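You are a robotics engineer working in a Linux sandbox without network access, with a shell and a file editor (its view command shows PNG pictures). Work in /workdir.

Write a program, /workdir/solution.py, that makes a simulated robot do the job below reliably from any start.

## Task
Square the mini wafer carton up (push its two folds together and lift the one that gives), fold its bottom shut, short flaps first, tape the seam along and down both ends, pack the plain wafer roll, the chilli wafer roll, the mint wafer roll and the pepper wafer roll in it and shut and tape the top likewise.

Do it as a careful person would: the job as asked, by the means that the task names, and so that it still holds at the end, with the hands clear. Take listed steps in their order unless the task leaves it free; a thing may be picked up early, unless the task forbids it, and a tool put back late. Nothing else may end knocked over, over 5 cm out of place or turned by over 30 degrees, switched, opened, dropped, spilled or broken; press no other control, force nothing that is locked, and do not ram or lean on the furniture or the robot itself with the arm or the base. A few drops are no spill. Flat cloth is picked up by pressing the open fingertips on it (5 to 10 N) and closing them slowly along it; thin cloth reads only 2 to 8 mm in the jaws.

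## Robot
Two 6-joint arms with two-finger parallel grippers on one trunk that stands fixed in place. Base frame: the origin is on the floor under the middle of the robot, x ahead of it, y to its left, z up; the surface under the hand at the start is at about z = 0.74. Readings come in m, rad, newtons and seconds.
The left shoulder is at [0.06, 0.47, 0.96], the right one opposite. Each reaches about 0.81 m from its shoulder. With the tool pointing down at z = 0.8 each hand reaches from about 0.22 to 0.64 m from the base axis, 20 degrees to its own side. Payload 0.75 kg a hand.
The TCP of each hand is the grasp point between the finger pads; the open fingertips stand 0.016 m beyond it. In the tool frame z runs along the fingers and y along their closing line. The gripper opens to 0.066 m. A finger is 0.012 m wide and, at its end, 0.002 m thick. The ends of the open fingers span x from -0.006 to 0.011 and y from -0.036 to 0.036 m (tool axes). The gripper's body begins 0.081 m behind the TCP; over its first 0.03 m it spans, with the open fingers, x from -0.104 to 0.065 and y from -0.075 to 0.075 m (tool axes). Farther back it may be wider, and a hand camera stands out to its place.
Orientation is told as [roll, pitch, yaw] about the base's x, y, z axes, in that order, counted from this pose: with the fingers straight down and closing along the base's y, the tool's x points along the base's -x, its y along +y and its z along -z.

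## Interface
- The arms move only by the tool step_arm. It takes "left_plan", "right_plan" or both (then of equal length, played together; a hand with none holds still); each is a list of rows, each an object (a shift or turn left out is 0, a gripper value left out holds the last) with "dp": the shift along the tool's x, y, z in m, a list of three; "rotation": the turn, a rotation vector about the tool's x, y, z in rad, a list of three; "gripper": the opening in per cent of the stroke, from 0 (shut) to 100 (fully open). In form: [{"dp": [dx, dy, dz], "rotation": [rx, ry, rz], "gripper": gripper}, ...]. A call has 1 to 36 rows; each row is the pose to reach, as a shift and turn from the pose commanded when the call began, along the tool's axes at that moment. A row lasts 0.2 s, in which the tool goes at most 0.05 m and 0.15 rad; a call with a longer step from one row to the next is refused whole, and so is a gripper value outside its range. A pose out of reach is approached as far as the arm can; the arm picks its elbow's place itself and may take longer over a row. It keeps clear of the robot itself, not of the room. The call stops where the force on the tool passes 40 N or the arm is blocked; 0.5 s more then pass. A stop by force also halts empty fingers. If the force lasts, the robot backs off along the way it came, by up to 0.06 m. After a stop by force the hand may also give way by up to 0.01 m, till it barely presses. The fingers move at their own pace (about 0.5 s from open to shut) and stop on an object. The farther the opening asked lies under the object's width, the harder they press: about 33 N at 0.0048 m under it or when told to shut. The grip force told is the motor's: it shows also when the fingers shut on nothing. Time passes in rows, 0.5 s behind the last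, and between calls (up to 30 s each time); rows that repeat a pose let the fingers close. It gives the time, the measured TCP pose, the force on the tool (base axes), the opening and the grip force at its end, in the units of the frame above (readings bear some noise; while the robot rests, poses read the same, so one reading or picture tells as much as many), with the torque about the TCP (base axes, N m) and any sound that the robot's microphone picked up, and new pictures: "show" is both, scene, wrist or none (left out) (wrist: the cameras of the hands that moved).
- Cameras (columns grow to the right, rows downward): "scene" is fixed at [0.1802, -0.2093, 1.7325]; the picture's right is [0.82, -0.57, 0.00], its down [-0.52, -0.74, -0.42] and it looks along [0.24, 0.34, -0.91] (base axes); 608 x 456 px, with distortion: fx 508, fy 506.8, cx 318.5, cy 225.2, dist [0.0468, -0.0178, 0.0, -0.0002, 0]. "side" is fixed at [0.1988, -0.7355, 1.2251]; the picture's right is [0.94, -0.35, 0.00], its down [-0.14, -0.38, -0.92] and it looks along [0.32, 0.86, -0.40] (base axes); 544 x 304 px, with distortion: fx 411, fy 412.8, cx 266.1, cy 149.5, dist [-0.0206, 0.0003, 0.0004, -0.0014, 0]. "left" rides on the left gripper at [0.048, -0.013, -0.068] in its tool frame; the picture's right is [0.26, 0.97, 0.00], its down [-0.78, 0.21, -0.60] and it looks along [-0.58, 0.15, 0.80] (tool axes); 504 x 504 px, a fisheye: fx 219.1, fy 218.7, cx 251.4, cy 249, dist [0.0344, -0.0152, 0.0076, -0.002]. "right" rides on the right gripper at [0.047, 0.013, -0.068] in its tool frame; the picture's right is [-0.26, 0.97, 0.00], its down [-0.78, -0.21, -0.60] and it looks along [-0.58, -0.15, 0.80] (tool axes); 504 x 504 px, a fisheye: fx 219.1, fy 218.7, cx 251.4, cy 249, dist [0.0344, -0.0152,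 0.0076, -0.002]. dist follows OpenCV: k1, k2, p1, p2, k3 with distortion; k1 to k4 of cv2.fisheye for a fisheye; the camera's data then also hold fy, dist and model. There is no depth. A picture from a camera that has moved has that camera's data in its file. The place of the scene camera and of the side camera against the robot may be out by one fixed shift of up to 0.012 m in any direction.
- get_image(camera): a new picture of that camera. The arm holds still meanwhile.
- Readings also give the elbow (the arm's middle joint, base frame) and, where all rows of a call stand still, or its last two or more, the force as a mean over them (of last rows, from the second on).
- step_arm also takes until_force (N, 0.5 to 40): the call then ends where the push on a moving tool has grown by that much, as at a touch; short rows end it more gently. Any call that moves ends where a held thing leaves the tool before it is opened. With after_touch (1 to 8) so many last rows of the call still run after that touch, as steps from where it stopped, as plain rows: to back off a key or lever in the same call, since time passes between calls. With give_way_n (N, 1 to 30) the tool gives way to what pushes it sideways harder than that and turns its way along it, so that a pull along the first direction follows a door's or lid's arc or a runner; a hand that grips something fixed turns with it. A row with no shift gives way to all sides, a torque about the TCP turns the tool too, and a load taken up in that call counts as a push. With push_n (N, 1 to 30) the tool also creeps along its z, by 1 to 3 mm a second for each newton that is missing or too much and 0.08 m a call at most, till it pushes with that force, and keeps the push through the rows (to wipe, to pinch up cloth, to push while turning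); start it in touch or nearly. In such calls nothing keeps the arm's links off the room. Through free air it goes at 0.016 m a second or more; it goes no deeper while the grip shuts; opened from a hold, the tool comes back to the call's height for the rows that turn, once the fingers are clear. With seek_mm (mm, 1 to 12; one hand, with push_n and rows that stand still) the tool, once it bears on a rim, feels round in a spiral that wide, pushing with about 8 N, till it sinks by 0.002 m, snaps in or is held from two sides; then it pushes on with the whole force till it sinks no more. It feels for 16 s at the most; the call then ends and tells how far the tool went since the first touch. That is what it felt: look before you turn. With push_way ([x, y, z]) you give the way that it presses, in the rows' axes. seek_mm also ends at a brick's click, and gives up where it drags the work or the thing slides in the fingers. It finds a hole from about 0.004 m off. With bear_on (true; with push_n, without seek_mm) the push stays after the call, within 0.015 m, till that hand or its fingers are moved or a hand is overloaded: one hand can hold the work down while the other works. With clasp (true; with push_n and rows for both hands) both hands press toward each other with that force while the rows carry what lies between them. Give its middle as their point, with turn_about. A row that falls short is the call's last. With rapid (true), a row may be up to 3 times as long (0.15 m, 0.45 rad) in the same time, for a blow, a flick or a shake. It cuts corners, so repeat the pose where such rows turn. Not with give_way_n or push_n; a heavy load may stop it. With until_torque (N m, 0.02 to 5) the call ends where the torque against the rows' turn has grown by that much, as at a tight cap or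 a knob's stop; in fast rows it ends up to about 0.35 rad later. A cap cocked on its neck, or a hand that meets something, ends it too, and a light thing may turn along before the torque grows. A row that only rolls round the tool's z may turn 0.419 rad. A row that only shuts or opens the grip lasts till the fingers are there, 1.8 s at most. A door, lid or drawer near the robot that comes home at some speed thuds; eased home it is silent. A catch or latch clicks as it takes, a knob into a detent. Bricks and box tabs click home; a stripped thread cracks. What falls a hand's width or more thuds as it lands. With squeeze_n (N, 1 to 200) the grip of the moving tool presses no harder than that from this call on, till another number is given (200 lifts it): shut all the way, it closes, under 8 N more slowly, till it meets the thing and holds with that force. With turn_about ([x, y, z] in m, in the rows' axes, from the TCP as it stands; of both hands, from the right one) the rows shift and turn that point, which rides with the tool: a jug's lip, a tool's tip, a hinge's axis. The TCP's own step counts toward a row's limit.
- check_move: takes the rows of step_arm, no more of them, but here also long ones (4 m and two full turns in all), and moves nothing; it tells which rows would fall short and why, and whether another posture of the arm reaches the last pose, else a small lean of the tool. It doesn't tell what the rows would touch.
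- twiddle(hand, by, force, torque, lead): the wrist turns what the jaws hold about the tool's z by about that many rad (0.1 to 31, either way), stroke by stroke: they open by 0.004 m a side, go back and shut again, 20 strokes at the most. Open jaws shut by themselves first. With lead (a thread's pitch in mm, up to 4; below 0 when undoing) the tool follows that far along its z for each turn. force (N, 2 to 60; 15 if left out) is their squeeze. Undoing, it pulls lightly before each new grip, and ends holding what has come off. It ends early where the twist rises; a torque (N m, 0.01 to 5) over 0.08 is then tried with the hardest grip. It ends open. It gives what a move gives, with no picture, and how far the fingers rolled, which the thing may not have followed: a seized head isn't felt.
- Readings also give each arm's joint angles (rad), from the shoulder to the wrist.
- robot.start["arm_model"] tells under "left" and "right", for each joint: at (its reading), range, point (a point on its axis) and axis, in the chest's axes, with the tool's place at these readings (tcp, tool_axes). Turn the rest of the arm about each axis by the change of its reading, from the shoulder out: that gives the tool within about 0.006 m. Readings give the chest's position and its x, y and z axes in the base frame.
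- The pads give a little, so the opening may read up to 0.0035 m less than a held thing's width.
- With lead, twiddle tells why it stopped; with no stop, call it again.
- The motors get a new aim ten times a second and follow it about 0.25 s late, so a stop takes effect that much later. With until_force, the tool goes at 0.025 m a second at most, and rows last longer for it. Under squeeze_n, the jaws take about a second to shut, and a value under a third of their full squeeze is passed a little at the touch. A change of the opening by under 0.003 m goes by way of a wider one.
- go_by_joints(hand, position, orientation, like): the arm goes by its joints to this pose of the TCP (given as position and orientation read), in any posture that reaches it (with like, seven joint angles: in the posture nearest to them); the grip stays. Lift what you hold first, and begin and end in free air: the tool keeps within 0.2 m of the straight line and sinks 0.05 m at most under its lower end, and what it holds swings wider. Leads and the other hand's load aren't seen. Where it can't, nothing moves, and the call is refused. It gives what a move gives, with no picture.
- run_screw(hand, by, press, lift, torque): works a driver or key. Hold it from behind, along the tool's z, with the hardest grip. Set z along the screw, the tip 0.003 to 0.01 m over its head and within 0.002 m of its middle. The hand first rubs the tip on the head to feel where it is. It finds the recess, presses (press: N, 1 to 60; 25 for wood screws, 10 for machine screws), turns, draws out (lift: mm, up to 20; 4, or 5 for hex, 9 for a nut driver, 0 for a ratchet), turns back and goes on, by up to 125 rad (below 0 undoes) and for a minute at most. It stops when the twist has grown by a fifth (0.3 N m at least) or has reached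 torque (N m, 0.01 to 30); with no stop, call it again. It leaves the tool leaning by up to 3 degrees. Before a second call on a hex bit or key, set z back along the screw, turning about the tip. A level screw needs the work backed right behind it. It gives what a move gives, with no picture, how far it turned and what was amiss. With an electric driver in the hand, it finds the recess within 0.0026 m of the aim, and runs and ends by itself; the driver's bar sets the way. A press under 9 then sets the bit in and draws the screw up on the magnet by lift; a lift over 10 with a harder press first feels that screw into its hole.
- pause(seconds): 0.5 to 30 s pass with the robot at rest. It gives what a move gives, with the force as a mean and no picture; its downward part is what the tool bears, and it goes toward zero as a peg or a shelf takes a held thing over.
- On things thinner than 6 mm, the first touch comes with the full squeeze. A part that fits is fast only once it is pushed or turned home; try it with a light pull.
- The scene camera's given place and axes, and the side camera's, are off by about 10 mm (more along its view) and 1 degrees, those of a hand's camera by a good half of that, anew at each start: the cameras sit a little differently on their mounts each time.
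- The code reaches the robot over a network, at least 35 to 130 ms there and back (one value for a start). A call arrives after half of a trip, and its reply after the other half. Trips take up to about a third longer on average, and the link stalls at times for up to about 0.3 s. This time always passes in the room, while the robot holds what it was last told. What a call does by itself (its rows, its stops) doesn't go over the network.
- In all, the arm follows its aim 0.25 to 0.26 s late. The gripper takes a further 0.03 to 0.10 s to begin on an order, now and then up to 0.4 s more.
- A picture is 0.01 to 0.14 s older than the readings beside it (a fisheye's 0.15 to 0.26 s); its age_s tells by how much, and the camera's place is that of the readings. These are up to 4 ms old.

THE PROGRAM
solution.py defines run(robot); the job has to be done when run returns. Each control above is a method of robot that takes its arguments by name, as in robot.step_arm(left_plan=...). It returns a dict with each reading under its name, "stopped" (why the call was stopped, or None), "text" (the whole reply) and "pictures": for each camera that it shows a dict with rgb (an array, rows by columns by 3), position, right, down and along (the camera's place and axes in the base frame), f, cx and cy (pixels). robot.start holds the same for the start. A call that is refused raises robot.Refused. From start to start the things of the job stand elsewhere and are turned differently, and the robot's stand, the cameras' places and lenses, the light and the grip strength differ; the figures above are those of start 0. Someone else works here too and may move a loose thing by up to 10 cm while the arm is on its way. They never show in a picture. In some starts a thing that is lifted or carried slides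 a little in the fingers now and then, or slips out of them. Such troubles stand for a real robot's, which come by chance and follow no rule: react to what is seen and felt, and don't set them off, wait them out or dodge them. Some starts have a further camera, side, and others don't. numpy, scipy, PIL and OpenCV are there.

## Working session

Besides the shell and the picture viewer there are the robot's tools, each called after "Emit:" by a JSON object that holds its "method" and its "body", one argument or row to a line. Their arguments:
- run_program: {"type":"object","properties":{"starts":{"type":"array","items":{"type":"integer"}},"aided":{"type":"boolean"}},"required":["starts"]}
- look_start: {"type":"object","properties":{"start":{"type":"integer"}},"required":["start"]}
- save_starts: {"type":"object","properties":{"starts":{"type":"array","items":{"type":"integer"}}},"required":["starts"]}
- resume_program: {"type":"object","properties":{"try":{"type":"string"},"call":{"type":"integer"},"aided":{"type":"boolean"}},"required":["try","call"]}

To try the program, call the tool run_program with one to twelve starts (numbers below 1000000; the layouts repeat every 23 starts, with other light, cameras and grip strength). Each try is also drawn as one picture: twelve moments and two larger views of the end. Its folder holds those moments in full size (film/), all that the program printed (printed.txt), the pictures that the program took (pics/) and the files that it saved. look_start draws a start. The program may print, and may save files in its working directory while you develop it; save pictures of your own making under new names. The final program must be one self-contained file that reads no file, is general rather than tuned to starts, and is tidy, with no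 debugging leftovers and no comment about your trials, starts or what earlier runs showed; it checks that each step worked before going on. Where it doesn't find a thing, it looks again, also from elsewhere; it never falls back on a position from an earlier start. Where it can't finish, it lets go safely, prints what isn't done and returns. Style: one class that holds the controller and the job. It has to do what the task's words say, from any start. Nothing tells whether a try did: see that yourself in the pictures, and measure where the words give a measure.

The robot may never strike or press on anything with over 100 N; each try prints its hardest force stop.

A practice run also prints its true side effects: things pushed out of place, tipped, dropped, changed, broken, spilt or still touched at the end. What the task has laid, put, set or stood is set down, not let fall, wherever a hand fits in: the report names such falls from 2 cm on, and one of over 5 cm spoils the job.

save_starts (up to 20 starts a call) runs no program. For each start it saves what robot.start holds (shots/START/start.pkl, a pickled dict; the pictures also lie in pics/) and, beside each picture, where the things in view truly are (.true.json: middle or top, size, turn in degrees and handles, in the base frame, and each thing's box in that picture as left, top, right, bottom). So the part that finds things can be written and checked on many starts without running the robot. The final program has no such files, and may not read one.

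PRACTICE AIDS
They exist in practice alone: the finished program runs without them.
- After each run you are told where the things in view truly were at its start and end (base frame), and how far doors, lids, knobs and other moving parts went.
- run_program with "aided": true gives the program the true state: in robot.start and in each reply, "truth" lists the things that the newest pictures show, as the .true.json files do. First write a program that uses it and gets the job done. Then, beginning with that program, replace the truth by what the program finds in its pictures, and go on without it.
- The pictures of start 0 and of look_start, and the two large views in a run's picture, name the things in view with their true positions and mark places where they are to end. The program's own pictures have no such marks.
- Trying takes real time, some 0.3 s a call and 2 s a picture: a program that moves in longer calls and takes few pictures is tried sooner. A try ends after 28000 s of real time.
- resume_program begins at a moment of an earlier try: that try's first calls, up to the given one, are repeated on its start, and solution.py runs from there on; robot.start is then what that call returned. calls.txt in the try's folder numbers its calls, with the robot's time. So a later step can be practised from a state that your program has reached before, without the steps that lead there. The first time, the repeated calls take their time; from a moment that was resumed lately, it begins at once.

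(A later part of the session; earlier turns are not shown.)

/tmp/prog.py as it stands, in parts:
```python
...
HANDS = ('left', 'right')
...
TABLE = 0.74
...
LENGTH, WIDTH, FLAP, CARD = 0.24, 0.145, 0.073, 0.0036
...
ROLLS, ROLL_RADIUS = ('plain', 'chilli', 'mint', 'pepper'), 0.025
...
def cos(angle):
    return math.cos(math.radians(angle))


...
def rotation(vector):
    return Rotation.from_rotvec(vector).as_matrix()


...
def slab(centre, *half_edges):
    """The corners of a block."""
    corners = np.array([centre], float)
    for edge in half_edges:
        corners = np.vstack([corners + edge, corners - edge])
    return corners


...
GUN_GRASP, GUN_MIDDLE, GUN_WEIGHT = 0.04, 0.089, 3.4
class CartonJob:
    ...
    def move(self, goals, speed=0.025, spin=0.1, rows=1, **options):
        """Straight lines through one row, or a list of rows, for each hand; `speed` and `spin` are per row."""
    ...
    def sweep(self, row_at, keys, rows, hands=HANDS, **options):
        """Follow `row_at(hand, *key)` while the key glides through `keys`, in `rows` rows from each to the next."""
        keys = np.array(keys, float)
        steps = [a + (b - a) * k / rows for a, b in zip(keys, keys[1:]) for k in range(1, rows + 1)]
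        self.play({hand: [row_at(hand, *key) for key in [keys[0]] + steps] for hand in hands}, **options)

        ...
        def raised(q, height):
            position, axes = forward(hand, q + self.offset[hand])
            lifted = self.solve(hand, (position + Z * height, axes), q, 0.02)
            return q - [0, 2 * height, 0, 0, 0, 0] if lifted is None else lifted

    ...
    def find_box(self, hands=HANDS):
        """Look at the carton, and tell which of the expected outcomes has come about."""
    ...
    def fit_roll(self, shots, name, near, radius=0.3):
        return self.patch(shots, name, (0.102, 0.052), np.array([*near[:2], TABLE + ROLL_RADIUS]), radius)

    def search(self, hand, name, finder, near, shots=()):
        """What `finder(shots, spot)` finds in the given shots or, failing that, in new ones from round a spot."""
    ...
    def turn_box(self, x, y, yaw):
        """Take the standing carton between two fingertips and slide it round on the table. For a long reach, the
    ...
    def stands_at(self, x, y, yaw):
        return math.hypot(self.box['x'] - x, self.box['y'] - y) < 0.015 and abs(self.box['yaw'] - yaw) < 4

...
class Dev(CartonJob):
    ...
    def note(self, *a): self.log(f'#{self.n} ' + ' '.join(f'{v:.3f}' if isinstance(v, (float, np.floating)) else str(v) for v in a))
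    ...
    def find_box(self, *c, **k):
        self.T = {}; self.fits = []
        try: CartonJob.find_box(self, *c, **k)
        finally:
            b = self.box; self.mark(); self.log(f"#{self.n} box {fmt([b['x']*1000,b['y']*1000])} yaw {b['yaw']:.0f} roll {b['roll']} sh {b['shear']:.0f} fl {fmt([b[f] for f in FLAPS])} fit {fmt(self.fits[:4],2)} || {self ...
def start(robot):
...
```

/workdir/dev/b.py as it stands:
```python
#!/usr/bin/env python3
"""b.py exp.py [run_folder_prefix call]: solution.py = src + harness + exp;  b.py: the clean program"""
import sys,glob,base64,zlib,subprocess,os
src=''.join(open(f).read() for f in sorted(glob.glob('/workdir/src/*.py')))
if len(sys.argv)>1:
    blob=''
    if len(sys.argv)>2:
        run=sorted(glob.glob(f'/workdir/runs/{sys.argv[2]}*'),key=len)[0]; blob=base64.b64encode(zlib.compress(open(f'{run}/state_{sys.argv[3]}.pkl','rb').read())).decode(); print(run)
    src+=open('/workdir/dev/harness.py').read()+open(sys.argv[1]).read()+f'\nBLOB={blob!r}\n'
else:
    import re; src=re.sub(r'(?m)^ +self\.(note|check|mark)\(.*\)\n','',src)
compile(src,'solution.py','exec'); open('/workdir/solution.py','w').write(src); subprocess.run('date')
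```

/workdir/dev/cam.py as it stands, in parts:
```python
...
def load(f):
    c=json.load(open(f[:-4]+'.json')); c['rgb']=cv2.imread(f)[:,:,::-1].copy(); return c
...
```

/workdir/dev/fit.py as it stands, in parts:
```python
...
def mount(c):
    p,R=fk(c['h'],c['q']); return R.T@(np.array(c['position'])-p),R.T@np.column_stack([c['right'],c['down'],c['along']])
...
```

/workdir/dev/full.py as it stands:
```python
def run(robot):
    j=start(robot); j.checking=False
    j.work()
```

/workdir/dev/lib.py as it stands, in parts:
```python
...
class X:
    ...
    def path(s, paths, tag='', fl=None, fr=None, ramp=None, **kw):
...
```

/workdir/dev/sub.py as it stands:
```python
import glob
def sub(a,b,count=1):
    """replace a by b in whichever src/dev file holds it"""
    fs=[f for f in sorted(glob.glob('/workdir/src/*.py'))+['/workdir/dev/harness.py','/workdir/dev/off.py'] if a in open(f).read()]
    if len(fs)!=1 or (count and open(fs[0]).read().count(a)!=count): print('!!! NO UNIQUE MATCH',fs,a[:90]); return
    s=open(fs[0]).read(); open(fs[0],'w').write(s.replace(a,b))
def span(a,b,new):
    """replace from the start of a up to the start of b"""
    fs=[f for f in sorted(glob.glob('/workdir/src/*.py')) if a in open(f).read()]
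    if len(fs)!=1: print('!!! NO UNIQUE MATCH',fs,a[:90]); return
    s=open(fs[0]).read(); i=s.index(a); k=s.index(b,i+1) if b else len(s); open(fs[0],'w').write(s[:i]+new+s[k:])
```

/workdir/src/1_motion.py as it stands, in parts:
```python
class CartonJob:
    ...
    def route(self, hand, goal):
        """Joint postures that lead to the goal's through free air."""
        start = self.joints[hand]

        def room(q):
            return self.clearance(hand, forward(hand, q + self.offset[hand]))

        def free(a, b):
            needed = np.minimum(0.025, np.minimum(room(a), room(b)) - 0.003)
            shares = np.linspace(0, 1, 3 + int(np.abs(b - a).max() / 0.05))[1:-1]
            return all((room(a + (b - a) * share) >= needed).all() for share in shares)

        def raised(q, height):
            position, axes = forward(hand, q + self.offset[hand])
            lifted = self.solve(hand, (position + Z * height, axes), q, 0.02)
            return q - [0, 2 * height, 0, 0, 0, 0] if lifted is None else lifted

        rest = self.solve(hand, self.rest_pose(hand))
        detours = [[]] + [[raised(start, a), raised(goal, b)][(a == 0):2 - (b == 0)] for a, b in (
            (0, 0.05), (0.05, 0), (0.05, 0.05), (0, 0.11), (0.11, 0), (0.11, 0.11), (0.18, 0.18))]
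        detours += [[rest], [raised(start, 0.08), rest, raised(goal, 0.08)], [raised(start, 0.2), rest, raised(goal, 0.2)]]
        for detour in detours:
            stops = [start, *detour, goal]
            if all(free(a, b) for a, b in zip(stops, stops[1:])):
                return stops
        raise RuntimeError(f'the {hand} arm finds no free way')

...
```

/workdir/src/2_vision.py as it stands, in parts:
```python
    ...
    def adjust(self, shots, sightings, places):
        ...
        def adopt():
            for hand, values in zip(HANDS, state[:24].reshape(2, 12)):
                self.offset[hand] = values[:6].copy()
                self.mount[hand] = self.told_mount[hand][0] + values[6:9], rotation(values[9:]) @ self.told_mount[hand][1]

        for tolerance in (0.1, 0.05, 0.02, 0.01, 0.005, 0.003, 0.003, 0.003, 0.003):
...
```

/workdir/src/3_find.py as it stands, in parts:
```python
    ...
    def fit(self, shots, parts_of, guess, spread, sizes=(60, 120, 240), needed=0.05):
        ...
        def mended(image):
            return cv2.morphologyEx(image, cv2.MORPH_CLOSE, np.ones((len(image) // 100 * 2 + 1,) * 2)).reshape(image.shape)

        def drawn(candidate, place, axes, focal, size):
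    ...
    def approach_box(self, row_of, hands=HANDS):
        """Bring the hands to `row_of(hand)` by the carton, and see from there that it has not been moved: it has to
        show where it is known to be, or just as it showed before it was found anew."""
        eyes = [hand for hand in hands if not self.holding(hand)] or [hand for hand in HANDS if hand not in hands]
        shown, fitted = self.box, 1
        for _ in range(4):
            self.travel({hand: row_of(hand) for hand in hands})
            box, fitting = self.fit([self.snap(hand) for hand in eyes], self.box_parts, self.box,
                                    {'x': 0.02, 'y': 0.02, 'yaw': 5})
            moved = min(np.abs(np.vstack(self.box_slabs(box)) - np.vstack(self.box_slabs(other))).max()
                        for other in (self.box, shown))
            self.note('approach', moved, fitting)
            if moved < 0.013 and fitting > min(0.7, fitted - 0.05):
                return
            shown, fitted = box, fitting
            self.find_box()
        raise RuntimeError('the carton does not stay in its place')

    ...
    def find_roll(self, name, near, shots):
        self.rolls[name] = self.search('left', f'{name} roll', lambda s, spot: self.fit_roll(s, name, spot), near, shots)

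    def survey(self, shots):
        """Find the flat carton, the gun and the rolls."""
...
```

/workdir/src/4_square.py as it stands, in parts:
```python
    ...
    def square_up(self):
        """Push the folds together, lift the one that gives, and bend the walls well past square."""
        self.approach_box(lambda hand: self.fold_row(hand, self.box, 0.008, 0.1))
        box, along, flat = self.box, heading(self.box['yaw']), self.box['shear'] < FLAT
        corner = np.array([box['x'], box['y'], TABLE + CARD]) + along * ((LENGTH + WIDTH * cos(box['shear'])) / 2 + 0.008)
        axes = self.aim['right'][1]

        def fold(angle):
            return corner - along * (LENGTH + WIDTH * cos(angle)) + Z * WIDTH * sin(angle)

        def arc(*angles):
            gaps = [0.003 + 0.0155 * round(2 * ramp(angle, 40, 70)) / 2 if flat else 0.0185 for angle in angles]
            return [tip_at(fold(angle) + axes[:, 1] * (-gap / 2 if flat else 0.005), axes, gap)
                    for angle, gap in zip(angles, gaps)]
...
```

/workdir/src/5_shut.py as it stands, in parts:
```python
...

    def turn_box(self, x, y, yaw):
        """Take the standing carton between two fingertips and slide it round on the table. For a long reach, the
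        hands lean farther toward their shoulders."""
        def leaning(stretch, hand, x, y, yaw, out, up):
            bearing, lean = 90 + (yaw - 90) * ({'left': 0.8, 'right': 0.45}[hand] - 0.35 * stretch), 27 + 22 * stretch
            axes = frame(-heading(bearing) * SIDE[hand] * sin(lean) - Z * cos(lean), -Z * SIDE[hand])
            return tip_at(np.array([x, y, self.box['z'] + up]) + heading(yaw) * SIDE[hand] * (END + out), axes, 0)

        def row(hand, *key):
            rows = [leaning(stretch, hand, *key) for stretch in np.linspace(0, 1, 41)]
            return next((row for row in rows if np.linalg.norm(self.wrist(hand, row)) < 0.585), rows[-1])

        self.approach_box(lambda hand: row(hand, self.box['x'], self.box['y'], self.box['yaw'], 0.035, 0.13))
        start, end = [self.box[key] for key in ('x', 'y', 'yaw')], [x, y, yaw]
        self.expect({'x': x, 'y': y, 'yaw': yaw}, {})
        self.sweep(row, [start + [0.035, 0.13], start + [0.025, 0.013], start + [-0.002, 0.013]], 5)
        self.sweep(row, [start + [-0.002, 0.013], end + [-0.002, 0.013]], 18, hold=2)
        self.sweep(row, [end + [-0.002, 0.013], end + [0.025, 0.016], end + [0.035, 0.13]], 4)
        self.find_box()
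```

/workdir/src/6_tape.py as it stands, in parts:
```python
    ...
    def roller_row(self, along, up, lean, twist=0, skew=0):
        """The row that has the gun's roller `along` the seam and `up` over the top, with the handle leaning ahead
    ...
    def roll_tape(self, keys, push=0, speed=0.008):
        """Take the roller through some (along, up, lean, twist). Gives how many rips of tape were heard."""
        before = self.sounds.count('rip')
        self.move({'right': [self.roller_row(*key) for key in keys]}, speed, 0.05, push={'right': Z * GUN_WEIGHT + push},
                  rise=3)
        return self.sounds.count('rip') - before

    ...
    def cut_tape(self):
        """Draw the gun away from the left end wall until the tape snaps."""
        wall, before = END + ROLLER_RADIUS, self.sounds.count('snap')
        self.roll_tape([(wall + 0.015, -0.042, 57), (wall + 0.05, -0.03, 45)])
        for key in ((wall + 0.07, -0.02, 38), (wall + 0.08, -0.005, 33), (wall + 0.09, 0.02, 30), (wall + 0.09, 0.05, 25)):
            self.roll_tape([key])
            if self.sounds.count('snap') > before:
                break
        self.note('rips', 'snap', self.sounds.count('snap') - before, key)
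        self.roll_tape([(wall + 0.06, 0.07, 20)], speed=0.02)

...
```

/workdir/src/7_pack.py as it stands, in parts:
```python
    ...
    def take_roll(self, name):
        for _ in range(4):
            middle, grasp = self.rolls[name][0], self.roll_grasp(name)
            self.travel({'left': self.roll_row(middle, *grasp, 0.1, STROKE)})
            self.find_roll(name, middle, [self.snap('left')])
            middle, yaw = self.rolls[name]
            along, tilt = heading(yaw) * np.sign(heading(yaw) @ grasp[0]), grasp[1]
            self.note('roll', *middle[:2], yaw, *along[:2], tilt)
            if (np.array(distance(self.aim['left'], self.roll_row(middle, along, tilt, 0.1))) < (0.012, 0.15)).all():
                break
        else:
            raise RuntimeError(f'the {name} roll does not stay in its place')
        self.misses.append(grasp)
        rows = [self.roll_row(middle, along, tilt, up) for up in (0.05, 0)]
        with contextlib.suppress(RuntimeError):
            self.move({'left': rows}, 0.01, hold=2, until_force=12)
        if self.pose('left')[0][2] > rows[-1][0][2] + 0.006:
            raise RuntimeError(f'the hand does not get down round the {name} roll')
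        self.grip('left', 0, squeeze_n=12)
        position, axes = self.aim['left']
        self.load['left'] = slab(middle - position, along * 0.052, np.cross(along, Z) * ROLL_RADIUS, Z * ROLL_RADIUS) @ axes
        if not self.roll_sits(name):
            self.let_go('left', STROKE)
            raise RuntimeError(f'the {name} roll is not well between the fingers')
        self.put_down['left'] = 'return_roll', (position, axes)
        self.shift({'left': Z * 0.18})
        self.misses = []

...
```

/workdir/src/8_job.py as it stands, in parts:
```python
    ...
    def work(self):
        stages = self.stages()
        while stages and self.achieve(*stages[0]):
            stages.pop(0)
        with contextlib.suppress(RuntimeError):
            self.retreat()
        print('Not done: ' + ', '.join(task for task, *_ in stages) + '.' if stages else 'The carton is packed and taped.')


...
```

```bash
cd /workdir; grep -E "^#(27[89]|28[0-2]|359|36[0-4]|369|37[0-2]|48[3-6]) " runs/112_start71/moves.txt | cut -c1-220; sed -n '355,360p' runs/112_start71/calls.txt | cut -c1-200
```

```text
#279 turn_box |l 377,-22,791 e=9,9,-4 F=-1,11,1 g=0/16 |r 274,-260,793 e=-1,-4,-2 F=-6,-10,2 g=0/16 
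#280 turn_box |l 368,144,792 e=2,7,-4 F=3,5,-2 g=0/17 |r 370,-115,792 e=4,-8,-4 F=-3,-11,1 g=0/16 
#281 turn_box |l 366,175,913 e=-0,2,1 F=0,-0,-2 g=0/16 |r 367,-144,913 e=1,-0,0 F=0,-0,-4 g=0/16 
#282 travel |l 388,173,983 e=0,0,1 F=0,-1,-1 g=66/0 |r 368,-142,996 e=-0,-1,-1 F=4,2,-0 g=66/0 
#360 turn_box |l 240,105,791 e=-2,6,-4 F=-4,13,2 g=0/17 |r 294,-148,793 e=5,-7,-3 F=1,-12,1 g=0/15 
#361 turn_box |l 368,144,791 e=2,7,-4 F=-4,10,1 g=0/17 |r 370,-115,791 e=4,-9,-4 F=-3,-11,1 g=0/16 
#362 turn_box |l 367,174,913 e=1,0,-0 F=-0,0,-2 g=0/16 |r 367,-144,914 e=1,-0,1 F=0,0,-3 g=0/16 
#363 travel |l 388,173,983 e=1,-0,1 F=0,-0,-2 g=66/0 |r 368,-142,995 e=-1,-1,-1 F=2,1,0 g=66/0 
#369 turn_box |l 308,144,792 e=2,7,-4 F=-2,13,2 g=0/16 |r 317,-114,791 e=4,-8,-5 F=-2,-14,1 g=0/16 
#370 turn_box |l 368,145,791 e=2,8,-4 F=-4,12,1 g=0/17 |r 370,-115,791 e=4,-8,-4 F=-3,-11,1 g=0/16 
#371 turn_box |l 368,174,914 e=2,1,1 F=-1,0,-3 g=0/16 |r 367,-144,914 e=1,-1,1 F=0,1,-3 g=0/16 
#372 travel |l 388,173,983 e=1,-0,1 F=-0,-1,-2 g=66/0 |r 368,-141,996 e=-1,0,-0 F=4,2,1 g=66/0 
#483 turn_box |l 340,144,792 e=3,7,-4 F=-3,12,2 g=0/16 |r 336,-116,791 e=2,-9,-5 F=-3,-13,2 g=0/15 
#484 turn_box |l 280,-21,790 e=-5,1,-6 F=-6,7,1 g=0/16 |r 488,-173,795 e=6,-8,-1 F=-0,-5,0 g=0/15 
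#485 turn_box |l 255,-1,912 e=0,-1,-0 F=0,-0,-3 g=0/16 |r 513,-188,914 e=1,-1,1 F=-1,-0,-2 g=0/14 
#486 travel |l 406,64,981 e=1,-1,-1 F=0,-0,-3 g=66/0 |r 385,-251,996 e=-0,-1,-0 F=3,1,2 g=66/0 
355 747.3 s step_arm
356 747.4 s get_image
357 751.8 s step_arm
358 751.9 s get_image
359 752.1 s get_image
360 755.5 s step_arm
```

```bash
cd /workdir; cat > /tmp/e.py <<'EOF'
import sys; sys.path.insert(0,'/workdir/dev')
from sub import *
span("""        self.sweep(row, [start + [0.035, 0.13], start + [0.025, 0.013], start + [-0.002, 0.013]], 5)""",
"""        self.sweep(row, [end + [-0.002, 0.013], end + [0.025, 0.016], end + [0.035, 0.13]], 4)
""", "XX") if 0 else None
sub("""        self.sweep(row, [start + [0.035, 0.13], start + [0.025, 0.013], start + [-0.002, 0.013]], 5)
        self.sweep(row, [start + [-0.002, 0.013], end + [-0.002, 0.013]], 18, hold=2)
        self.sweep(row, [end + [-0.002, 0.013], end + [0.025, 0.016], end + [0.035, 0.13]], 4)
""","""        pinch = [-0.002 - self.more * len(self.packed), 0.013]
        self.sweep(row, [start + [0.035, 0.13], start + [0.025, 0.013], start + pinch], 5)
        self.sweep(row, [start + pinch, end + pinch], 18, hold=2)
        self.sweep(row, [end + pinch, end + [0.025, 0.016], end + [0.035, 0.13]], 4)
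""")
EOF
python /tmp/e.py
cat > dev/e.py <<'EOF'
def run(robot):
    j=start(robot); j.checking=True; j.verbose=True
    j.packed={'plain':0.097,'chilli':-0.094,'mint':0.031,'pepper':-0.03}
    for more,site in ((0.001,(0.366,0.015,90)),(0.002,(0.42,0.015,90)),(0.002,(0.32,0.015,90)),(0.003,(0.40,0.015,90)),(0.0015,(0.34,0.015,90))):
        print('--- more',more,site); j.more=more
        j.turn_box(*site)
EOF
python dev/b.py dev/e.py 112_start71 365
```

```text
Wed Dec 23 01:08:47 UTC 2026
/workdir/runs/112_start71
```

Emit:
{"method": "resume_program", "body": {
  "try": "112_start71",
  "call": 365,
  "aided": true
}}

```text
start 71: the program ran to its end; ended at 864 s after 45 calls; force stops 0; side effects: none; picture: runs/113_start71/film.png
truly, at the start (base frame, m): mini wafer carton middle [0.383, 0.056, 0.742], turned -93.0 degrees; plain wafer roll middle [0.294, 0.248, 0.765], turned -81.0 degrees; mini wafer carton inside top [0.348, 0.058, 0.816], turned -93.0 degrees; chilli wafer roll middle [0.374, 0.277, 0.765], turned -94.0 degrees; mint wafer roll middle [0.474, 0.311, 0.765], turned -102.0 degrees; pepper wafer roll middle [0.571, 0.319, 0.765], turned -104.0 degrees; mini wafer carton front bottom flap middle [0.305, 0.06, 0.742], turned to 0.0 degrees (shut 90.0, open 0.0); mini wafer carton left bottom flap middle [0.311, 0.107, 0.748], turned to 0.0 degrees (shut 90.0, open 0.0); mini wafer carton back bottom flap middle [0.299, -0.085, 0.751], turned to 0.0 degrees (shut 90.0, open 0.0); mini wafer carton left wall middle [0.385, 0.104, 0.748], turned to 2.0 degrees (shut 90.0, open 0.0); mini wafer carton back wall middle [0.376, -0.089, 0.751], turned to 178.0 degrees (shut 90.0, open 0.0); mini wafer carton right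 bottom flap middle [0.3, -0.133, 0.744], turned to -0.0 degrees (shut 90.0, open 0.0); mini wafer carton right wall middle [0.374, -0.137, 0.744], turned to 2.0 degrees (shut 90.0, open 0.0); mini wafer carton front top flap middle [0.46, 0.052, 0.742], turned to 0.0 degrees (shut 90.0, open 0.0); mini wafer carton left top flap middle [0.459, 0.1, 0.748], turned to 0.0 degrees (shut 90.0, open 0.0); mini wafer carton back top flap middle [0.454, -0.092, 0.751], turned to 0.0 degrees (shut 90.0, open 0.0)
truly, at the end (base frame, m): mini wafer carton middle [0.45, 0.018, 0.782], turned -90.0 degrees; plain wafer roll middle [0.376, 0.109, 0.773], turned -177.0 degrees; mini wafer carton inside top [0.376, 0.018, 0.748], turned -90.0 degrees; chilli wafer roll middle [0.384, -0.077, 0.773], turned 0.0 degrees; mint wafer roll middle [0.377, 0.053, 0.769], turned -180.0 degrees; pepper wafer roll middle [0.37, -0.015, 0.769], turned -178.0 degrees; mini wafer carton left top flap middle [0.376, 0.139, 0.856], turned to 1.3 degrees (shut 90.0, open 0.0); mini wafer carton right top flap middle [0.376, -0.105, 0.856], turned to -1.5 degrees (shut 90.0, open 0.0); mini wafer carton left wall middle [0.376, 0.139, 0.783], turned to 89.8 degrees (shut 90.0, open 0.0); mini wafer carton back top flap middle [0.302, 0.017, 0.861], turned to 1.1 degrees (shut 90.0, open 0.0); mini wafer carton front top flap middle [0.449, 0.018, 0.86], turned to 1.4 degrees (shut 90.0, open 0.0); mini wafer carton right wall middle [0.375, -0.104, 0.783], turned to 89.8 degrees (shut 90.0, open 0.0); mini wafer carton left bottom flap middle [0.376, 0.102, 0.746], turned to 89.7 degrees (shut 90.0, open 0.0); mini wafer carton back wall middle [0.301, 0.017, 0.783], turned to 90.2 degrees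 (shut 90.0, open 0.0); mini wafer carton right bottom flap middle [0.375, -0.067, 0.746], turned to 89.7 degrees (shut 90.0, open 0.0); mini wafer carton back bottom flap middle [0.338, 0.017, 0.742], turned to 89.8 degrees (shut 90.0, open 0.0)
truly, parts that move: mini wafer carton front bottom flap turns from 90 (shut) to 0 (open) degrees: 0 at the start, 0 to 90.3 on the way, 89.8 at the end; mini wafer carton left bottom flap turns from 90 (shut) to 0 (open) degrees: 0 at the start, 0 to 107 on the way, 89.7 at the end; mini wafer carton back bottom flap turns from 90 (shut) to 0 (open) degrees: 0 at the start, 0 to 90.3 on the way, 89.8 at the end; mini wafer carton left wall turns from 90 (shut) to 0 (open) degrees: 2 at the start, 2 to 135 on the way, 89.8 at the end; mini wafer carton back wall turns from 90 (shut) to 0 (open) degrees: 178 at the start, 45 to 178 on the way, 90.2 at the end; mini wafer carton right bottom flap turns from 90 (shut) to 0 (open) degrees: -0 at the start, -0 to 106.3 on the way, 89.7 at the end; mini wafer carton right wall turns from 90 (shut) to 0 (open) degrees: 2 at the start, 2 to 135 on the way, 89.8 at the end; mini wafer carton front top flap turns from 90 (shut) to 0 (open) degrees: 0 at the start, -2.3 to 3.4 on the way, 1.4 at the end
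--- more 0.001 (0.366, 0.015, 90)
#368 approach 0.003 0.941
#369 turn_box |l 310,145,789 e=4,11,-7 F=-2,18,2 g=0/16 |r 320,-114,791 e=6,-11,-5 F=-2,-19,3 g=0/17 
#370 turn_box |l 370,144,789 e=4,11,-7 F=-4,16,1 g=0/16 |r 372,-115,790 e=6,-12,-5 F=-4,-17,2 g=0/17 
#371 turn_box |l 368,175,914 e=2,1,1 F=0,0,-3 g=0/16 |r 367,-143,913 e=1,0,0 F=-1,0,-3 g=0/17 
#374 box 357,17 yaw 91 roll 90 sh 90 fl 0,0,0,0 fit 0.86,0.85 || wall 90 bot 90/?/90/90 top 1/1/1/-1 c=362,18,782 yaw -89 tilt 90
--- more 0.002 (0.42, 0.015, 90)
#377 approach 0.003 0.930
#378 turn_box |l 361,146,789 e=7,15,-7 F=-4,20,2 g=0/17 |r 367,-112,790 e=7,-15,-5 F=-5,-22,5 g=0/17 
#379 turn_box |l 426,144,788 e=6,15,-7 F=-4,16,1 g=0/16 |r 429,-114,790 e=9,-15,-6 F=-4,-17,2 g=0/16 
#380 turn_box |l 421,175,913 e=1,1,0 F=-2,-1,-1 g=0/16 |r 421,-145,913 e=1,-1,0 F=-0,-1,-1 g=0/17 
#383 box 414,17 yaw 91 roll 90 sh 90 fl 0,0,0,0 fit 0.85,0.84 || wall 90 bot 90/?/90/90 top 1/1/1/-2 c=419,18,782 yaw -89 tilt 90
--- more 0.002 (0.32, 0.015, 90)
#386 approach 0.002 0.901
#387 turn_box |l 419,146,790 e=6,15,-6 F=-5,16,2 g=0/15 |r 425,-112,790 e=8,-16,-5 F=-5,-18,2 g=0/16 
#388 turn_box |l 327,144,788 e=7,15,-8 F=4,16,-1 g=0/15 |r 330,-114,791 e=10,-15,-5 F=5,-15,1 g=0/16 
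#389 turn_box |l 322,174,914 e=2,0,1 F=0,-0,-2 g=0/16 |r 321,-144,914 e=1,-0,1 F=-1,-1,-3 g=0/17 
#392 box 326,17 yaw 90 roll 90 sh 90 fl 0,0,0,0 fit 0.88,0.87 || wall 90 bot 90/?/90/90 top 1/1/1/-1 c=332,18,782 yaw -90 tilt 90
--- more 0.003 (0.4, 0.015, 90)
#395 approach 0.003 0.937
#396 turn_box |l 334,147,786 e=7,20,-10 F=-3,28,3 g=0/15 |r 333,-110,790 e=7,-17,-6 F=-6,-30,9 g=0/16 
#397 turn_box |l 407,145,787 e=7,19,-9 F=-5,22,1 g=0/15 |r 411,-114,791 e=11,-19,-5 F=-5,-22,4 g=0/17 
#398 turn_box |l 402,175,914 e=2,1,1 F=-1,0,-3 g=0/15 |r 401,-144,914 e=1,-1,1 F=-0,0,-3 g=0/17 
#401 box 402,17 yaw 91 roll 90 sh 90 fl 0,0,0,0 fit 0.84,0.84 || wall 90 bot 90/?/90/90 top 1/1/1/-1 c=406,18,782 yaw -89 tilt 90
--- more 0.0015 (0.34, 0.015, 90)
#404 approach 0.002 0.909
#405 turn_box |l 407,147,791 e=7,14,-5 F=-3,15,1 g=0/17 |r 410,-112,790 e=6,-13,-5 F=-4,-16,2 g=0/15 
#406 turn_box |l 346,144,789 e=6,13,-7 F=4,13,-2 g=0/17 |r 349,-114,791 e=9,-13,-5 F=5,-12,-0 g=0/15 
#407 turn_box |l 340,174,914 e=-0,-0,1 F=-1,0,-3 g=0/16 |r 340,-144,913 e=0,-1,1 F=-0,-1,-2 g=0/14 
#410 box 370,17 yaw 90 roll 90 sh 90 fl 0,0,0,0 fit 0.97,0.97 || wall 90 bot ?/90/90/90 top 1/1/1/-2 c=376,18,782 yaw -90 tilt 90
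```

```bash
cd /workdir; cat > /tmp/e.py <<'EOF'
import sys; sys.path.insert(0,'/workdir/dev')
from sub import *
sub("""        pinch = [-0.002 - self.more * len(self.packed), 0.013]
        self.sweep(row, [start + [0.035, 0.13], start + [0.025, 0.013], start + pinch], 5)
        self.sweep(row, [start + pinch, end + pinch], 18, hold=2)
        self.sweep(row, [end + pinch, end + [0.025, 0.016], end + [0.035, 0.13]], 4)
""","""        self.sweep(row, [start + [0.035, 0.13], start + [0.025, 0.013], start + [-pinch, 0.013]], 5)
        self.sweep(row, [start + [-pinch, 0.013], end + [-pinch, 0.013]], 18, hold=2)
        self.sweep(row, [end + [-pinch, 0.013], end + [0.025, 0.016], end + [0.035, 0.13]], 4)
""")
sub('''    def turn_box(self, x, y, yaw):
        """Take the standing carton between two fingertips and slide it round on the table. For a long reach, the
        hands lean farther toward their shoulders."""''','''    def turn_box(self, x, y, yaw, pinch):
        """Take the standing carton between two fingertips, aimed `pinch` into its ends, and slide it round on the
        table. For a long reach, the hands lean farther toward their shoulders."""''')
sub("""        for _ in range(4):
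            if self.stands_at(*site):
                return
            self.turn_box(*site)
        raise RuntimeError('the carton does not go where it is turned to')
""","""        \"\"\"Slide the carton to a site, pinching it harder where it has stayed behind.\"\"\"
        for attempt in range(4):
            if not self.stands_at(*site):
                self.turn_box(*site, 0.002 + 0.002 * min(2 * attempt * len(self.packed), 4))
        if not self.stands_at(*site):
            raise RuntimeError('the carton does not go where it is turned to')
""")
sub("""            shown, fitted = box, fitting
            self.find_box()
""","""            shown, fitted, site = box, fitting, [self.box[key] for key in ('x', 'y', 'yaw')]
            self.find_box()
            if any(map(self.holding, HANDS)) and not self.stands_at(*site):
                break
""")
sub("""        detours += [[rest], [raised(start, 0.08), rest, raised(goal, 0.08)], [raised(start, 0.2), rest, raised(goal, 0.2)]]
""","""        detours += [[rest]] + [[raised(start, height), rest, raised(goal, height)] for height in (0.08, 0.2)]
""")
EOF
python /tmp/e.py; grep -n "turn_box" src/*.py; awk 'length>120{print FILENAME": "FNR": "length}' src/*.py
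```

```text
src/5_shut.py:93:    def turn_box(self, x, y, yaw, pinch):
src/8_job.py:62:                self.turn_box(*site, 0.002 + 0.002 * min(2 * attempt * len(self.packed), 4))
src/2_vision.py: 114: 122
src/3_find.py: 88: 123
src/3_find.py: 251: 121
src/4_square.py: 61: 122
src/6_tape.py: 159: 121
src/6_tape.py: 252: 123
src/7_pack.py: 62: 124
src/8_job.py: 114: 123
```

```bash
cd /workdir; cat > /tmp/e.py <<'EOF'
import sys; sys.path.insert(0,'/workdir/dev')
from sub import *
sub("""        \"\"\"Slide the carton to a site, pinching it harder where it has stayed behind.\"\"\"
        for attempt in range(4):
            if not self.stands_at(*site):
                self.turn_box(*site, 0.002 + 0.002 * min(2 * attempt * len(self.packed), 4))
        if not self.stands_at(*site):
            raise RuntimeError('the carton does not go where it is turned to')
""","""        \"\"\"Slide the carton to a site; a loaded one that stays behind is pinched harder.\"\"\"
        for attempt in range(4):
            if self.stands_at(*site):
                return
            self.turn_box(*site, 0.01 if attempt and self.packed else 0.002)
        raise RuntimeError('the carton does not go where it is turned to')
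""")
sub("""                self.mount[hand] = self.told_mount[hand][0] + values[6:9], rotation(values[9:]) @ self.told_mount[hand][1]
""","""                place, view = self.told_mount[hand]
                self.mount[hand] = place + values[6:9], rotation(values[9:]) @ view
""")
sub("""            return cv2.morphologyEx(image, cv2.MORPH_CLOSE, np.ones((len(image) // 100 * 2 + 1,) * 2)).reshape(image.shape)
""","""            block = np.ones((len(image) // 100 * 2 + 1,) * 2)
            return cv2.morphologyEx(image, cv2.MORPH_CLOSE, block).reshape(image.shape)
""")
sub("""        self.rolls[name] = self.search('left', f'{name} roll', lambda s, spot: self.fit_roll(s, name, spot), near, shots)
""","""        self.rolls[name] = self.search('left', f'{name} roll', lambda s, spot: self.fit_roll(s, name, spot),
                                       near, shots)
""")
sub("""        corner = np.array([box['x'], box['y'], TABLE + CARD]) + along * ((LENGTH + WIDTH * cos(box['shear'])) / 2 + 0.008)
""","""        corner = np.array([box['x'], box['y'], TABLE + CARD]) \\
            + along * ((LENGTH + WIDTH * cos(box['shear'])) / 2 + 0.008)
""")
sub("""        self.move({'right': [self.roller_row(*key) for key in keys]}, speed, 0.05, push={'right': Z * GUN_WEIGHT + push},
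                  rise=3)
""","""        self.move({'right': [self.roller_row(*key) for key in keys]}, speed, 0.05, rise=3,
                  push={'right': Z * GUN_WEIGHT + push})
""")
sub("""        for key in ((wall + 0.07, -0.02, 38), (wall + 0.08, -0.005, 33), (wall + 0.09, 0.02, 30), (wall + 0.09, 0.05, 25)):
            self.roll_tape([key])
""","""        for out, up, lean in ((0.07, -0.02, 38), (0.08, -0.005, 33), (0.09, 0.02, 30), (0.09, 0.05, 25)):
            self.roll_tape([(wall + out, up, lean)])
""")
sub("""        self.note('rips', 'snap', self.sounds.count('snap') - before, key)
""","""        self.note('rips', 'snap', self.sounds.count('snap') - before, out, up)
""")
sub("""        self.load['left'] = slab(middle - position, along * 0.052, np.cross(along, Z) * ROLL_RADIUS, Z * ROLL_RADIUS) @ axes
""","""        self.load['left'] = slab(middle - position, along * 0.052, np.cross(along, Z) * ROLL_RADIUS,
                                 Z * ROLL_RADIUS) @ axes
""")
sub("""        print('Not done: ' + ', '.join(task for task, *_ in stages) + '.' if stages else 'The carton is packed and taped.')
""","""        left = ', '.join(task for task, *_ in stages)
        print(f'Not done: {left}.' if left else 'The carton is packed and taped.')
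""")
EOF
python /tmp/e.py; awk 'length>120{print FILENAME": "FNR": "length}' src/*.py; python dev/b.py dev/full.py
```

```text
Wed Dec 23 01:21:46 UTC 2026
```

Emit:
{"method": "run_program", "body": {
  "starts": [117,94,140,116,118,119,120,121,130,138],
  "aided": true
}}

```text
start 117: the program ran to its end; ended at 864 s after 406 calls; force stops 0; side effects: none; picture: runs/114_start117/film.png
truly, at the start (base frame, m): mini wafer carton middle [0.383, 0.056, 0.742], turned -93.0 degrees; plain wafer roll middle [0.294, 0.248, 0.765], turned -81.0 degrees; mini wafer carton inside top [0.348, 0.058, 0.816], turned -93.0 degrees; chilli wafer roll middle [0.374, 0.277, 0.765], turned -94.0 degrees; mint wafer roll middle [0.474, 0.311, 0.765], turned -102.0 degrees; pepper wafer roll middle [0.571, 0.319, 0.765], turned -104.0 degrees; mini wafer carton back bottom flap middle [0.299, -0.085, 0.751], turned to 0.0 degrees (shut 90.0, open 0.0); mini wafer carton front bottom flap middle [0.305, 0.06, 0.742], turned to 0.0 degrees (shut 90.0, open 0.0); mini wafer carton back wall middle [0.376, -0.089, 0.751], turned to 178.0 degrees (shut 90.0, open 0.0); mini wafer carton right bottom flap middle [0.3, -0.133, 0.744], turned to -0.0 degrees (shut 90.0, open 0.0); mini wafer carton left bottom flap middle [0.311, 0.107, 0.748], turned to 0.0 degrees (shut 90.0, open 0.0); mini wafer carton right wall middle [0.374, -0.137, 0.744], turned to 2.0 degrees (shut 90.0, open 0.0); mini wafer carton left wall middle [0.385, 0.104, 0.748], turned to 2.0 degrees (shut 90.0, open 0.0); mini wafer carton back top flap middle [0.454, -0.092, 0.751], turned to 0.0 degrees (shut 90.0, open 0.0); mini wafer carton front top flap middle [0.46, 0.052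, 0.742], turned to 0.0 degrees (shut 90.0, open 0.0); mini wafer carton right top flap middle [0.448, -0.14, 0.744], turned to -0.0 degrees (shut 90.0, open 0.0)
truly, at the end (base frame, m): mini wafer carton middle [0.458, -0.034, 0.782], turned -89.0 degrees; plain wafer roll middle [0.385, 0.056, 0.772], turned -177.0 degrees; mini wafer carton inside top [0.384, -0.035, 0.748], turned -89.0 degrees; chilli wafer roll middle [0.393, -0.131, 0.772], turned -178.0 degrees; mint wafer roll middle [0.386, -0.009, 0.769], turned -176.0 degrees; pepper wafer roll middle [0.39, -0.067, 0.769], turned 4.0 degrees; red tape gun middle [0.439, -0.382, 0.769], turned 6.0 degrees; mini wafer carton right wall middle [0.385, -0.159, 0.782], turned to 88.4 degrees (shut 90.0, open 0.0); mini wafer carton right top flap middle [0.384, -0.122, 0.819], turned to 89.9 degrees (shut 90.0, open 0.0); mini wafer carton right bottom flap middle [0.384, -0.122, 0.745], turned to 89.7 degrees (shut 90.0, open 0.0); mini wafer carton left wall middle [0.382, 0.085, 0.782], turned to 88.4 degrees (shut 90.0, open 0.0); mini wafer carton back top flap middle [0.346, -0.039, 0.823], turned to 90.0 degrees (shut 90.0, open 0.0); mini wafer carton left top flap middle [0.384, 0.048, 0.819], turned to 89.9 degrees (shut 90.0, open 0.0)
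truly, parts that move: mini wafer carton back bottom flap turns from 90 (shut) to 0 (open) degrees: 0 at the start, 0 to 90.3 on the way, 90 at the end; mini wafer carton front bottom flap turns from 90 (shut) to 0 (open) degrees: 0 at the start, 0 to 90.3 on the way, 90 at the end; mini wafer carton back wall turns from 90 (shut) to 0 (open) degrees: 178 at the start, 45 to 178 on the way, 91.6 at the end; mini wafer carton right bottom flap turns from 90 (shut) to 0 (open) degrees: -0 at the start, -0 to 106.6 on the way, 89.7 at the end; mini wafer carton left bottom flap turns from 90 (shut) to 0 (open) degrees: 0 at the start, 0 to 107.1 on the way, 89.7 at the end; mini wafer carton right wall turns from 90 (shut) to 0 (open) degrees: 2 at the start, 2 to 135 on the way, 88.4 at the end; mini wafer carton left wall turns from 90 (shut) to 0 (open) degrees: 2 at the start, 2 to 135 on the way, 88.4 at the end; mini wafer carton back top flap turns from 90 (shut) to 0 (open) degrees: 0 at the start, -2.6 to 90.3 on the way, 90 at the end
The carton is packed and taped.

start 94: the program ran to its end; ended at 978 s after 448 calls; force stops 0; side effects: none; picture: runs/114_start94/film.png
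truly, at the start (base frame, m): mini wafer carton middle [0.383, 0.056, 0.742], turned -93.0 degrees; plain wafer roll middle [0.294, 0.248, 0.765], turned -81.0 degrees; mini wafer carton inside top [0.348, 0.058, 0.816], turned -93.0 degrees; chilli wafer roll middle [0.374, 0.277, 0.765], turned -94.0 degrees; mint wafer roll middle [0.474, 0.311, 0.765], turned -102.0 degrees; pepper wafer roll middle [0.571, 0.319, 0.765], turned -104.0 degrees; mini wafer carton back bottom flap middle [0.299, -0.085, 0.751], turned to 0.0 degrees (shut 90.0, open 0.0); mini wafer carton front bottom flap middle [0.305, 0.06, 0.742], turned to 0.0 degrees (shut 90.0, open 0.0); mini wafer carton back wall middle [0.376, -0.089, 0.751], turned to 178.0 degrees (shut 90.0, open 0.0); mini wafer carton left bottom flap middle [0.311, 0.107, 0.748], turned to 0.0 degrees (shut 90.0, open 0.0); mini wafer carton left wall middle [0.385, 0.104, 0.748], turned to 2.0 degrees (shut 90.0, open 0.0); mini wafer carton back top flap middle [0.454, -0.092, 0.751], turned to 0.0 degrees (shut 90.0, open 0.0); mini wafer carton front top flap middle [0.46, 0.052, 0.742], turned to 0.0 degrees (shut 90.0, open 0.0); mini wafer carton left top flap middle [0.459, 0.1, 0.748], turned to 0.0 degrees (shut 90.0, open 0.0); carton leaflet middle [0.708, 0.032, 0.873], turned -90.0 degrees; red tape gun middle [0.434, -0.376, 0.769], turned 10.0 degrees
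truly, at the end (base frame, m): mini wafer carton middle [0.459, -0.035, 0.782], turned -89.0 degrees; plain wafer roll middle [0.386, 0.053, 0.772], turned -177.0 degrees; mini wafer carton inside top [0.384, -0.036, 0.748], turned -89.0 degrees; chilli wafer roll middle [0.392, -0.132, 0.772], turned -178.0 degrees; mint wafer roll middle [0.383, -0.007, 0.769], turned -178.0 degrees; pepper wafer roll middle [0.381, -0.064, 0.769], turned -176.0 degrees; red tape gun middle [0.438, -0.378, 0.769], turned 7.0 degrees; mini wafer carton right wall middle [0.386, -0.159, 0.782], turned to 88.9 degrees (shut 90.0, open 0.0); mini wafer carton right top flap middle [0.385, -0.122, 0.819], turned to 89.9 degrees (shut 90.0, open 0.0); mini wafer carton left wall middle [0.382, 0.085, 0.782], turned to 88.9 degrees (shut 90.0, open 0.0); mini wafer carton back top flap middle [0.347, -0.039, 0.823], turned to 90.0 degrees (shut 90.0, open 0.0); mini wafer carton left top flap middle [0.383, 0.048, 0.819], turned to 89.9 degrees (shut 90.0, open 0.0)
truly, parts that move: mini wafer carton back bottom flap turns from 90 (shut) to 0 (open) degrees: 0 at the start, 0 to 90.3 on the way, 90 at the end; mini wafer carton front bottom flap turns from 90 (shut) to 0 (open) degrees: 0 at the start, 0 to 90.3 on the way, 90 at the end; mini wafer carton back wall turns from 90 (shut) to 0 (open) degrees: 178 at the start, 45 to 178 on the way, 91.1 at the end; mini wafer carton left bottom flap turns from 90 (shut) to 0 (open) degrees: 0 at the start, 0 to 107.3 on the way, 89.7 at the end; mini wafer carton left wall turns from 90 (shut) to 0 (open) degrees: 2 at the start, 2 to 135 on the way, 88.9 at the end; mini wafer carton back top flap turns from 90 (shut) to 0 (open) degrees: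 0 at the start, -1.4 to 90.3 on the way, 90 at the end; mini wafer carton front top flap turns from 90 (shut) to 0 (open) degrees: 0 at the start, -1.4 to 90.3 on the way, 90.3 at the end; mini wafer carton left top flap turns from 90 (shut) to 0 (open) degrees: 0 at the start, 0 to 107 on the way, 89.9 at the end
Trouble while trying to pack the pepper roll: the pepper roll is not well between the fingers.
#336 shut_flaps |r 416,-58,838 e=0,0,0 F=2,0,5 g=39/0  STOP stopped in row 14 (right hand): the held thing left the tool; the comm
Trouble while trying to fold the long top flaps: stopped in row 14 (right hand): the held thing left the tool; the commanded pose is now the measured one.
The carton is packed and taped.

start 140: the program ran to its end; ended at 656 s after 320 calls; force stops 0; side effects: none; picture: runs/114_start140/film.png
truly, at the start (base frame, m): mini wafer carton middle [0.383, 0.056, 0.742], turned -93.0 degrees; plain wafer roll middle [0.294, 0.248, 0.765], turned -81.0 degrees; mini wafer carton inside top [0.348, 0.058, 0.816], turned -93.0 degrees; chilli wafer roll middle [0.374, 0.277, 0.765], turned -94.0 degrees; mint wafer roll middle [0.474, 0.311, 0.765], turned -102.0 degrees; pepper wafer roll middle [0.571, 0.319, 0.765], turned -104.0 degrees; mini wafer carton front bottom flap middle [0.305, 0.06, 0.742], turned to 0.0 degrees (shut 90.0, open 0.0); mini wafer carton left bottom flap middle [0.311, 0.107, 0.748], turned to 0.0 degrees (shut 90.0, open 0.0); mini wafer carton back bottom flap middle [0.299, -0.085, 0.751], turned to 0.0 degrees (shut 90.0, open 0.0); mini wafer carton left wall middle [0.385, 0.104, 0.748], turned to 2.0 degrees (shut 90.0, open 0.0); mini wafer carton back wall middle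 [0.376, -0.089, 0.751], turned to 178.0 degrees (shut 90.0, open 0.0); mini wafer carton right bottom flap middle [0.3, -0.133, 0.744], turned to -0.0 degrees (shut 90.0, open 0.0); mini wafer carton front top flap middle [0.46, 0.052, 0.742], turned to 0.0 degrees (shut 90.0, open 0.0); mini wafer carton left top flap middle [0.459, 0.1, 0.748], turned to 0.0 degrees (shut 90.0, open 0.0); mini wafer carton right wall middle [0.374, -0.137, 0.744], turned to 2.0 degrees (shut 90.0, open 0.0); mini wafer carton back top flap middle [0.454, -0.092, 0.751], turned to 0.0 degrees (shut 90.0, open 0.0)
truly, at the end (base frame, m): mini wafer carton middle [0.45, 0.016, 0.782], turned -89.0 degrees; plain wafer roll middle [0.292, 0.248, 0.765], turned -79.0 degrees; mini wafer carton inside top [0.376, 0.016, 0.748], turned -89.0 degrees; chilli wafer roll middle [0.374, 0.277, 0.765], turned -94.0 degrees; mint wafer roll middle [0.474, 0.311, 0.765], turned -102.0 degrees; pepper wafer roll middle [0.571, 0.319, 0.765], turned -104.0 degrees; red tape gun middle [0.439, -0.382, 0.769], turned 7.0 degrees; mini wafer carton left top flap middle [0.375, 0.138, 0.856], turned to 0.0 degrees (shut 90.0, open 0.0); mini wafer carton right top flap middle [0.377, -0.106, 0.856], turned to -0.0 degrees (shut 90.0, open 0.0); mini wafer carton left wall middle [0.375, 0.138, 0.782], turned to 89.9 degrees (shut 90.0, open 0.0); mini wafer carton right wall middle [0.377, -0.106, 0.782], turned to 89.9 degrees (shut 90.0, open 0.0); mini wafer carton left bottom flap middle [0.375, 0.101, 0.745], turned to 89.8 degrees (shut 90.0, open 0.0); mini wafer carton back top flap middle [0.302, 0.015, 0.86], turned to 1.2 degrees (shut 90.0, open 0.0)
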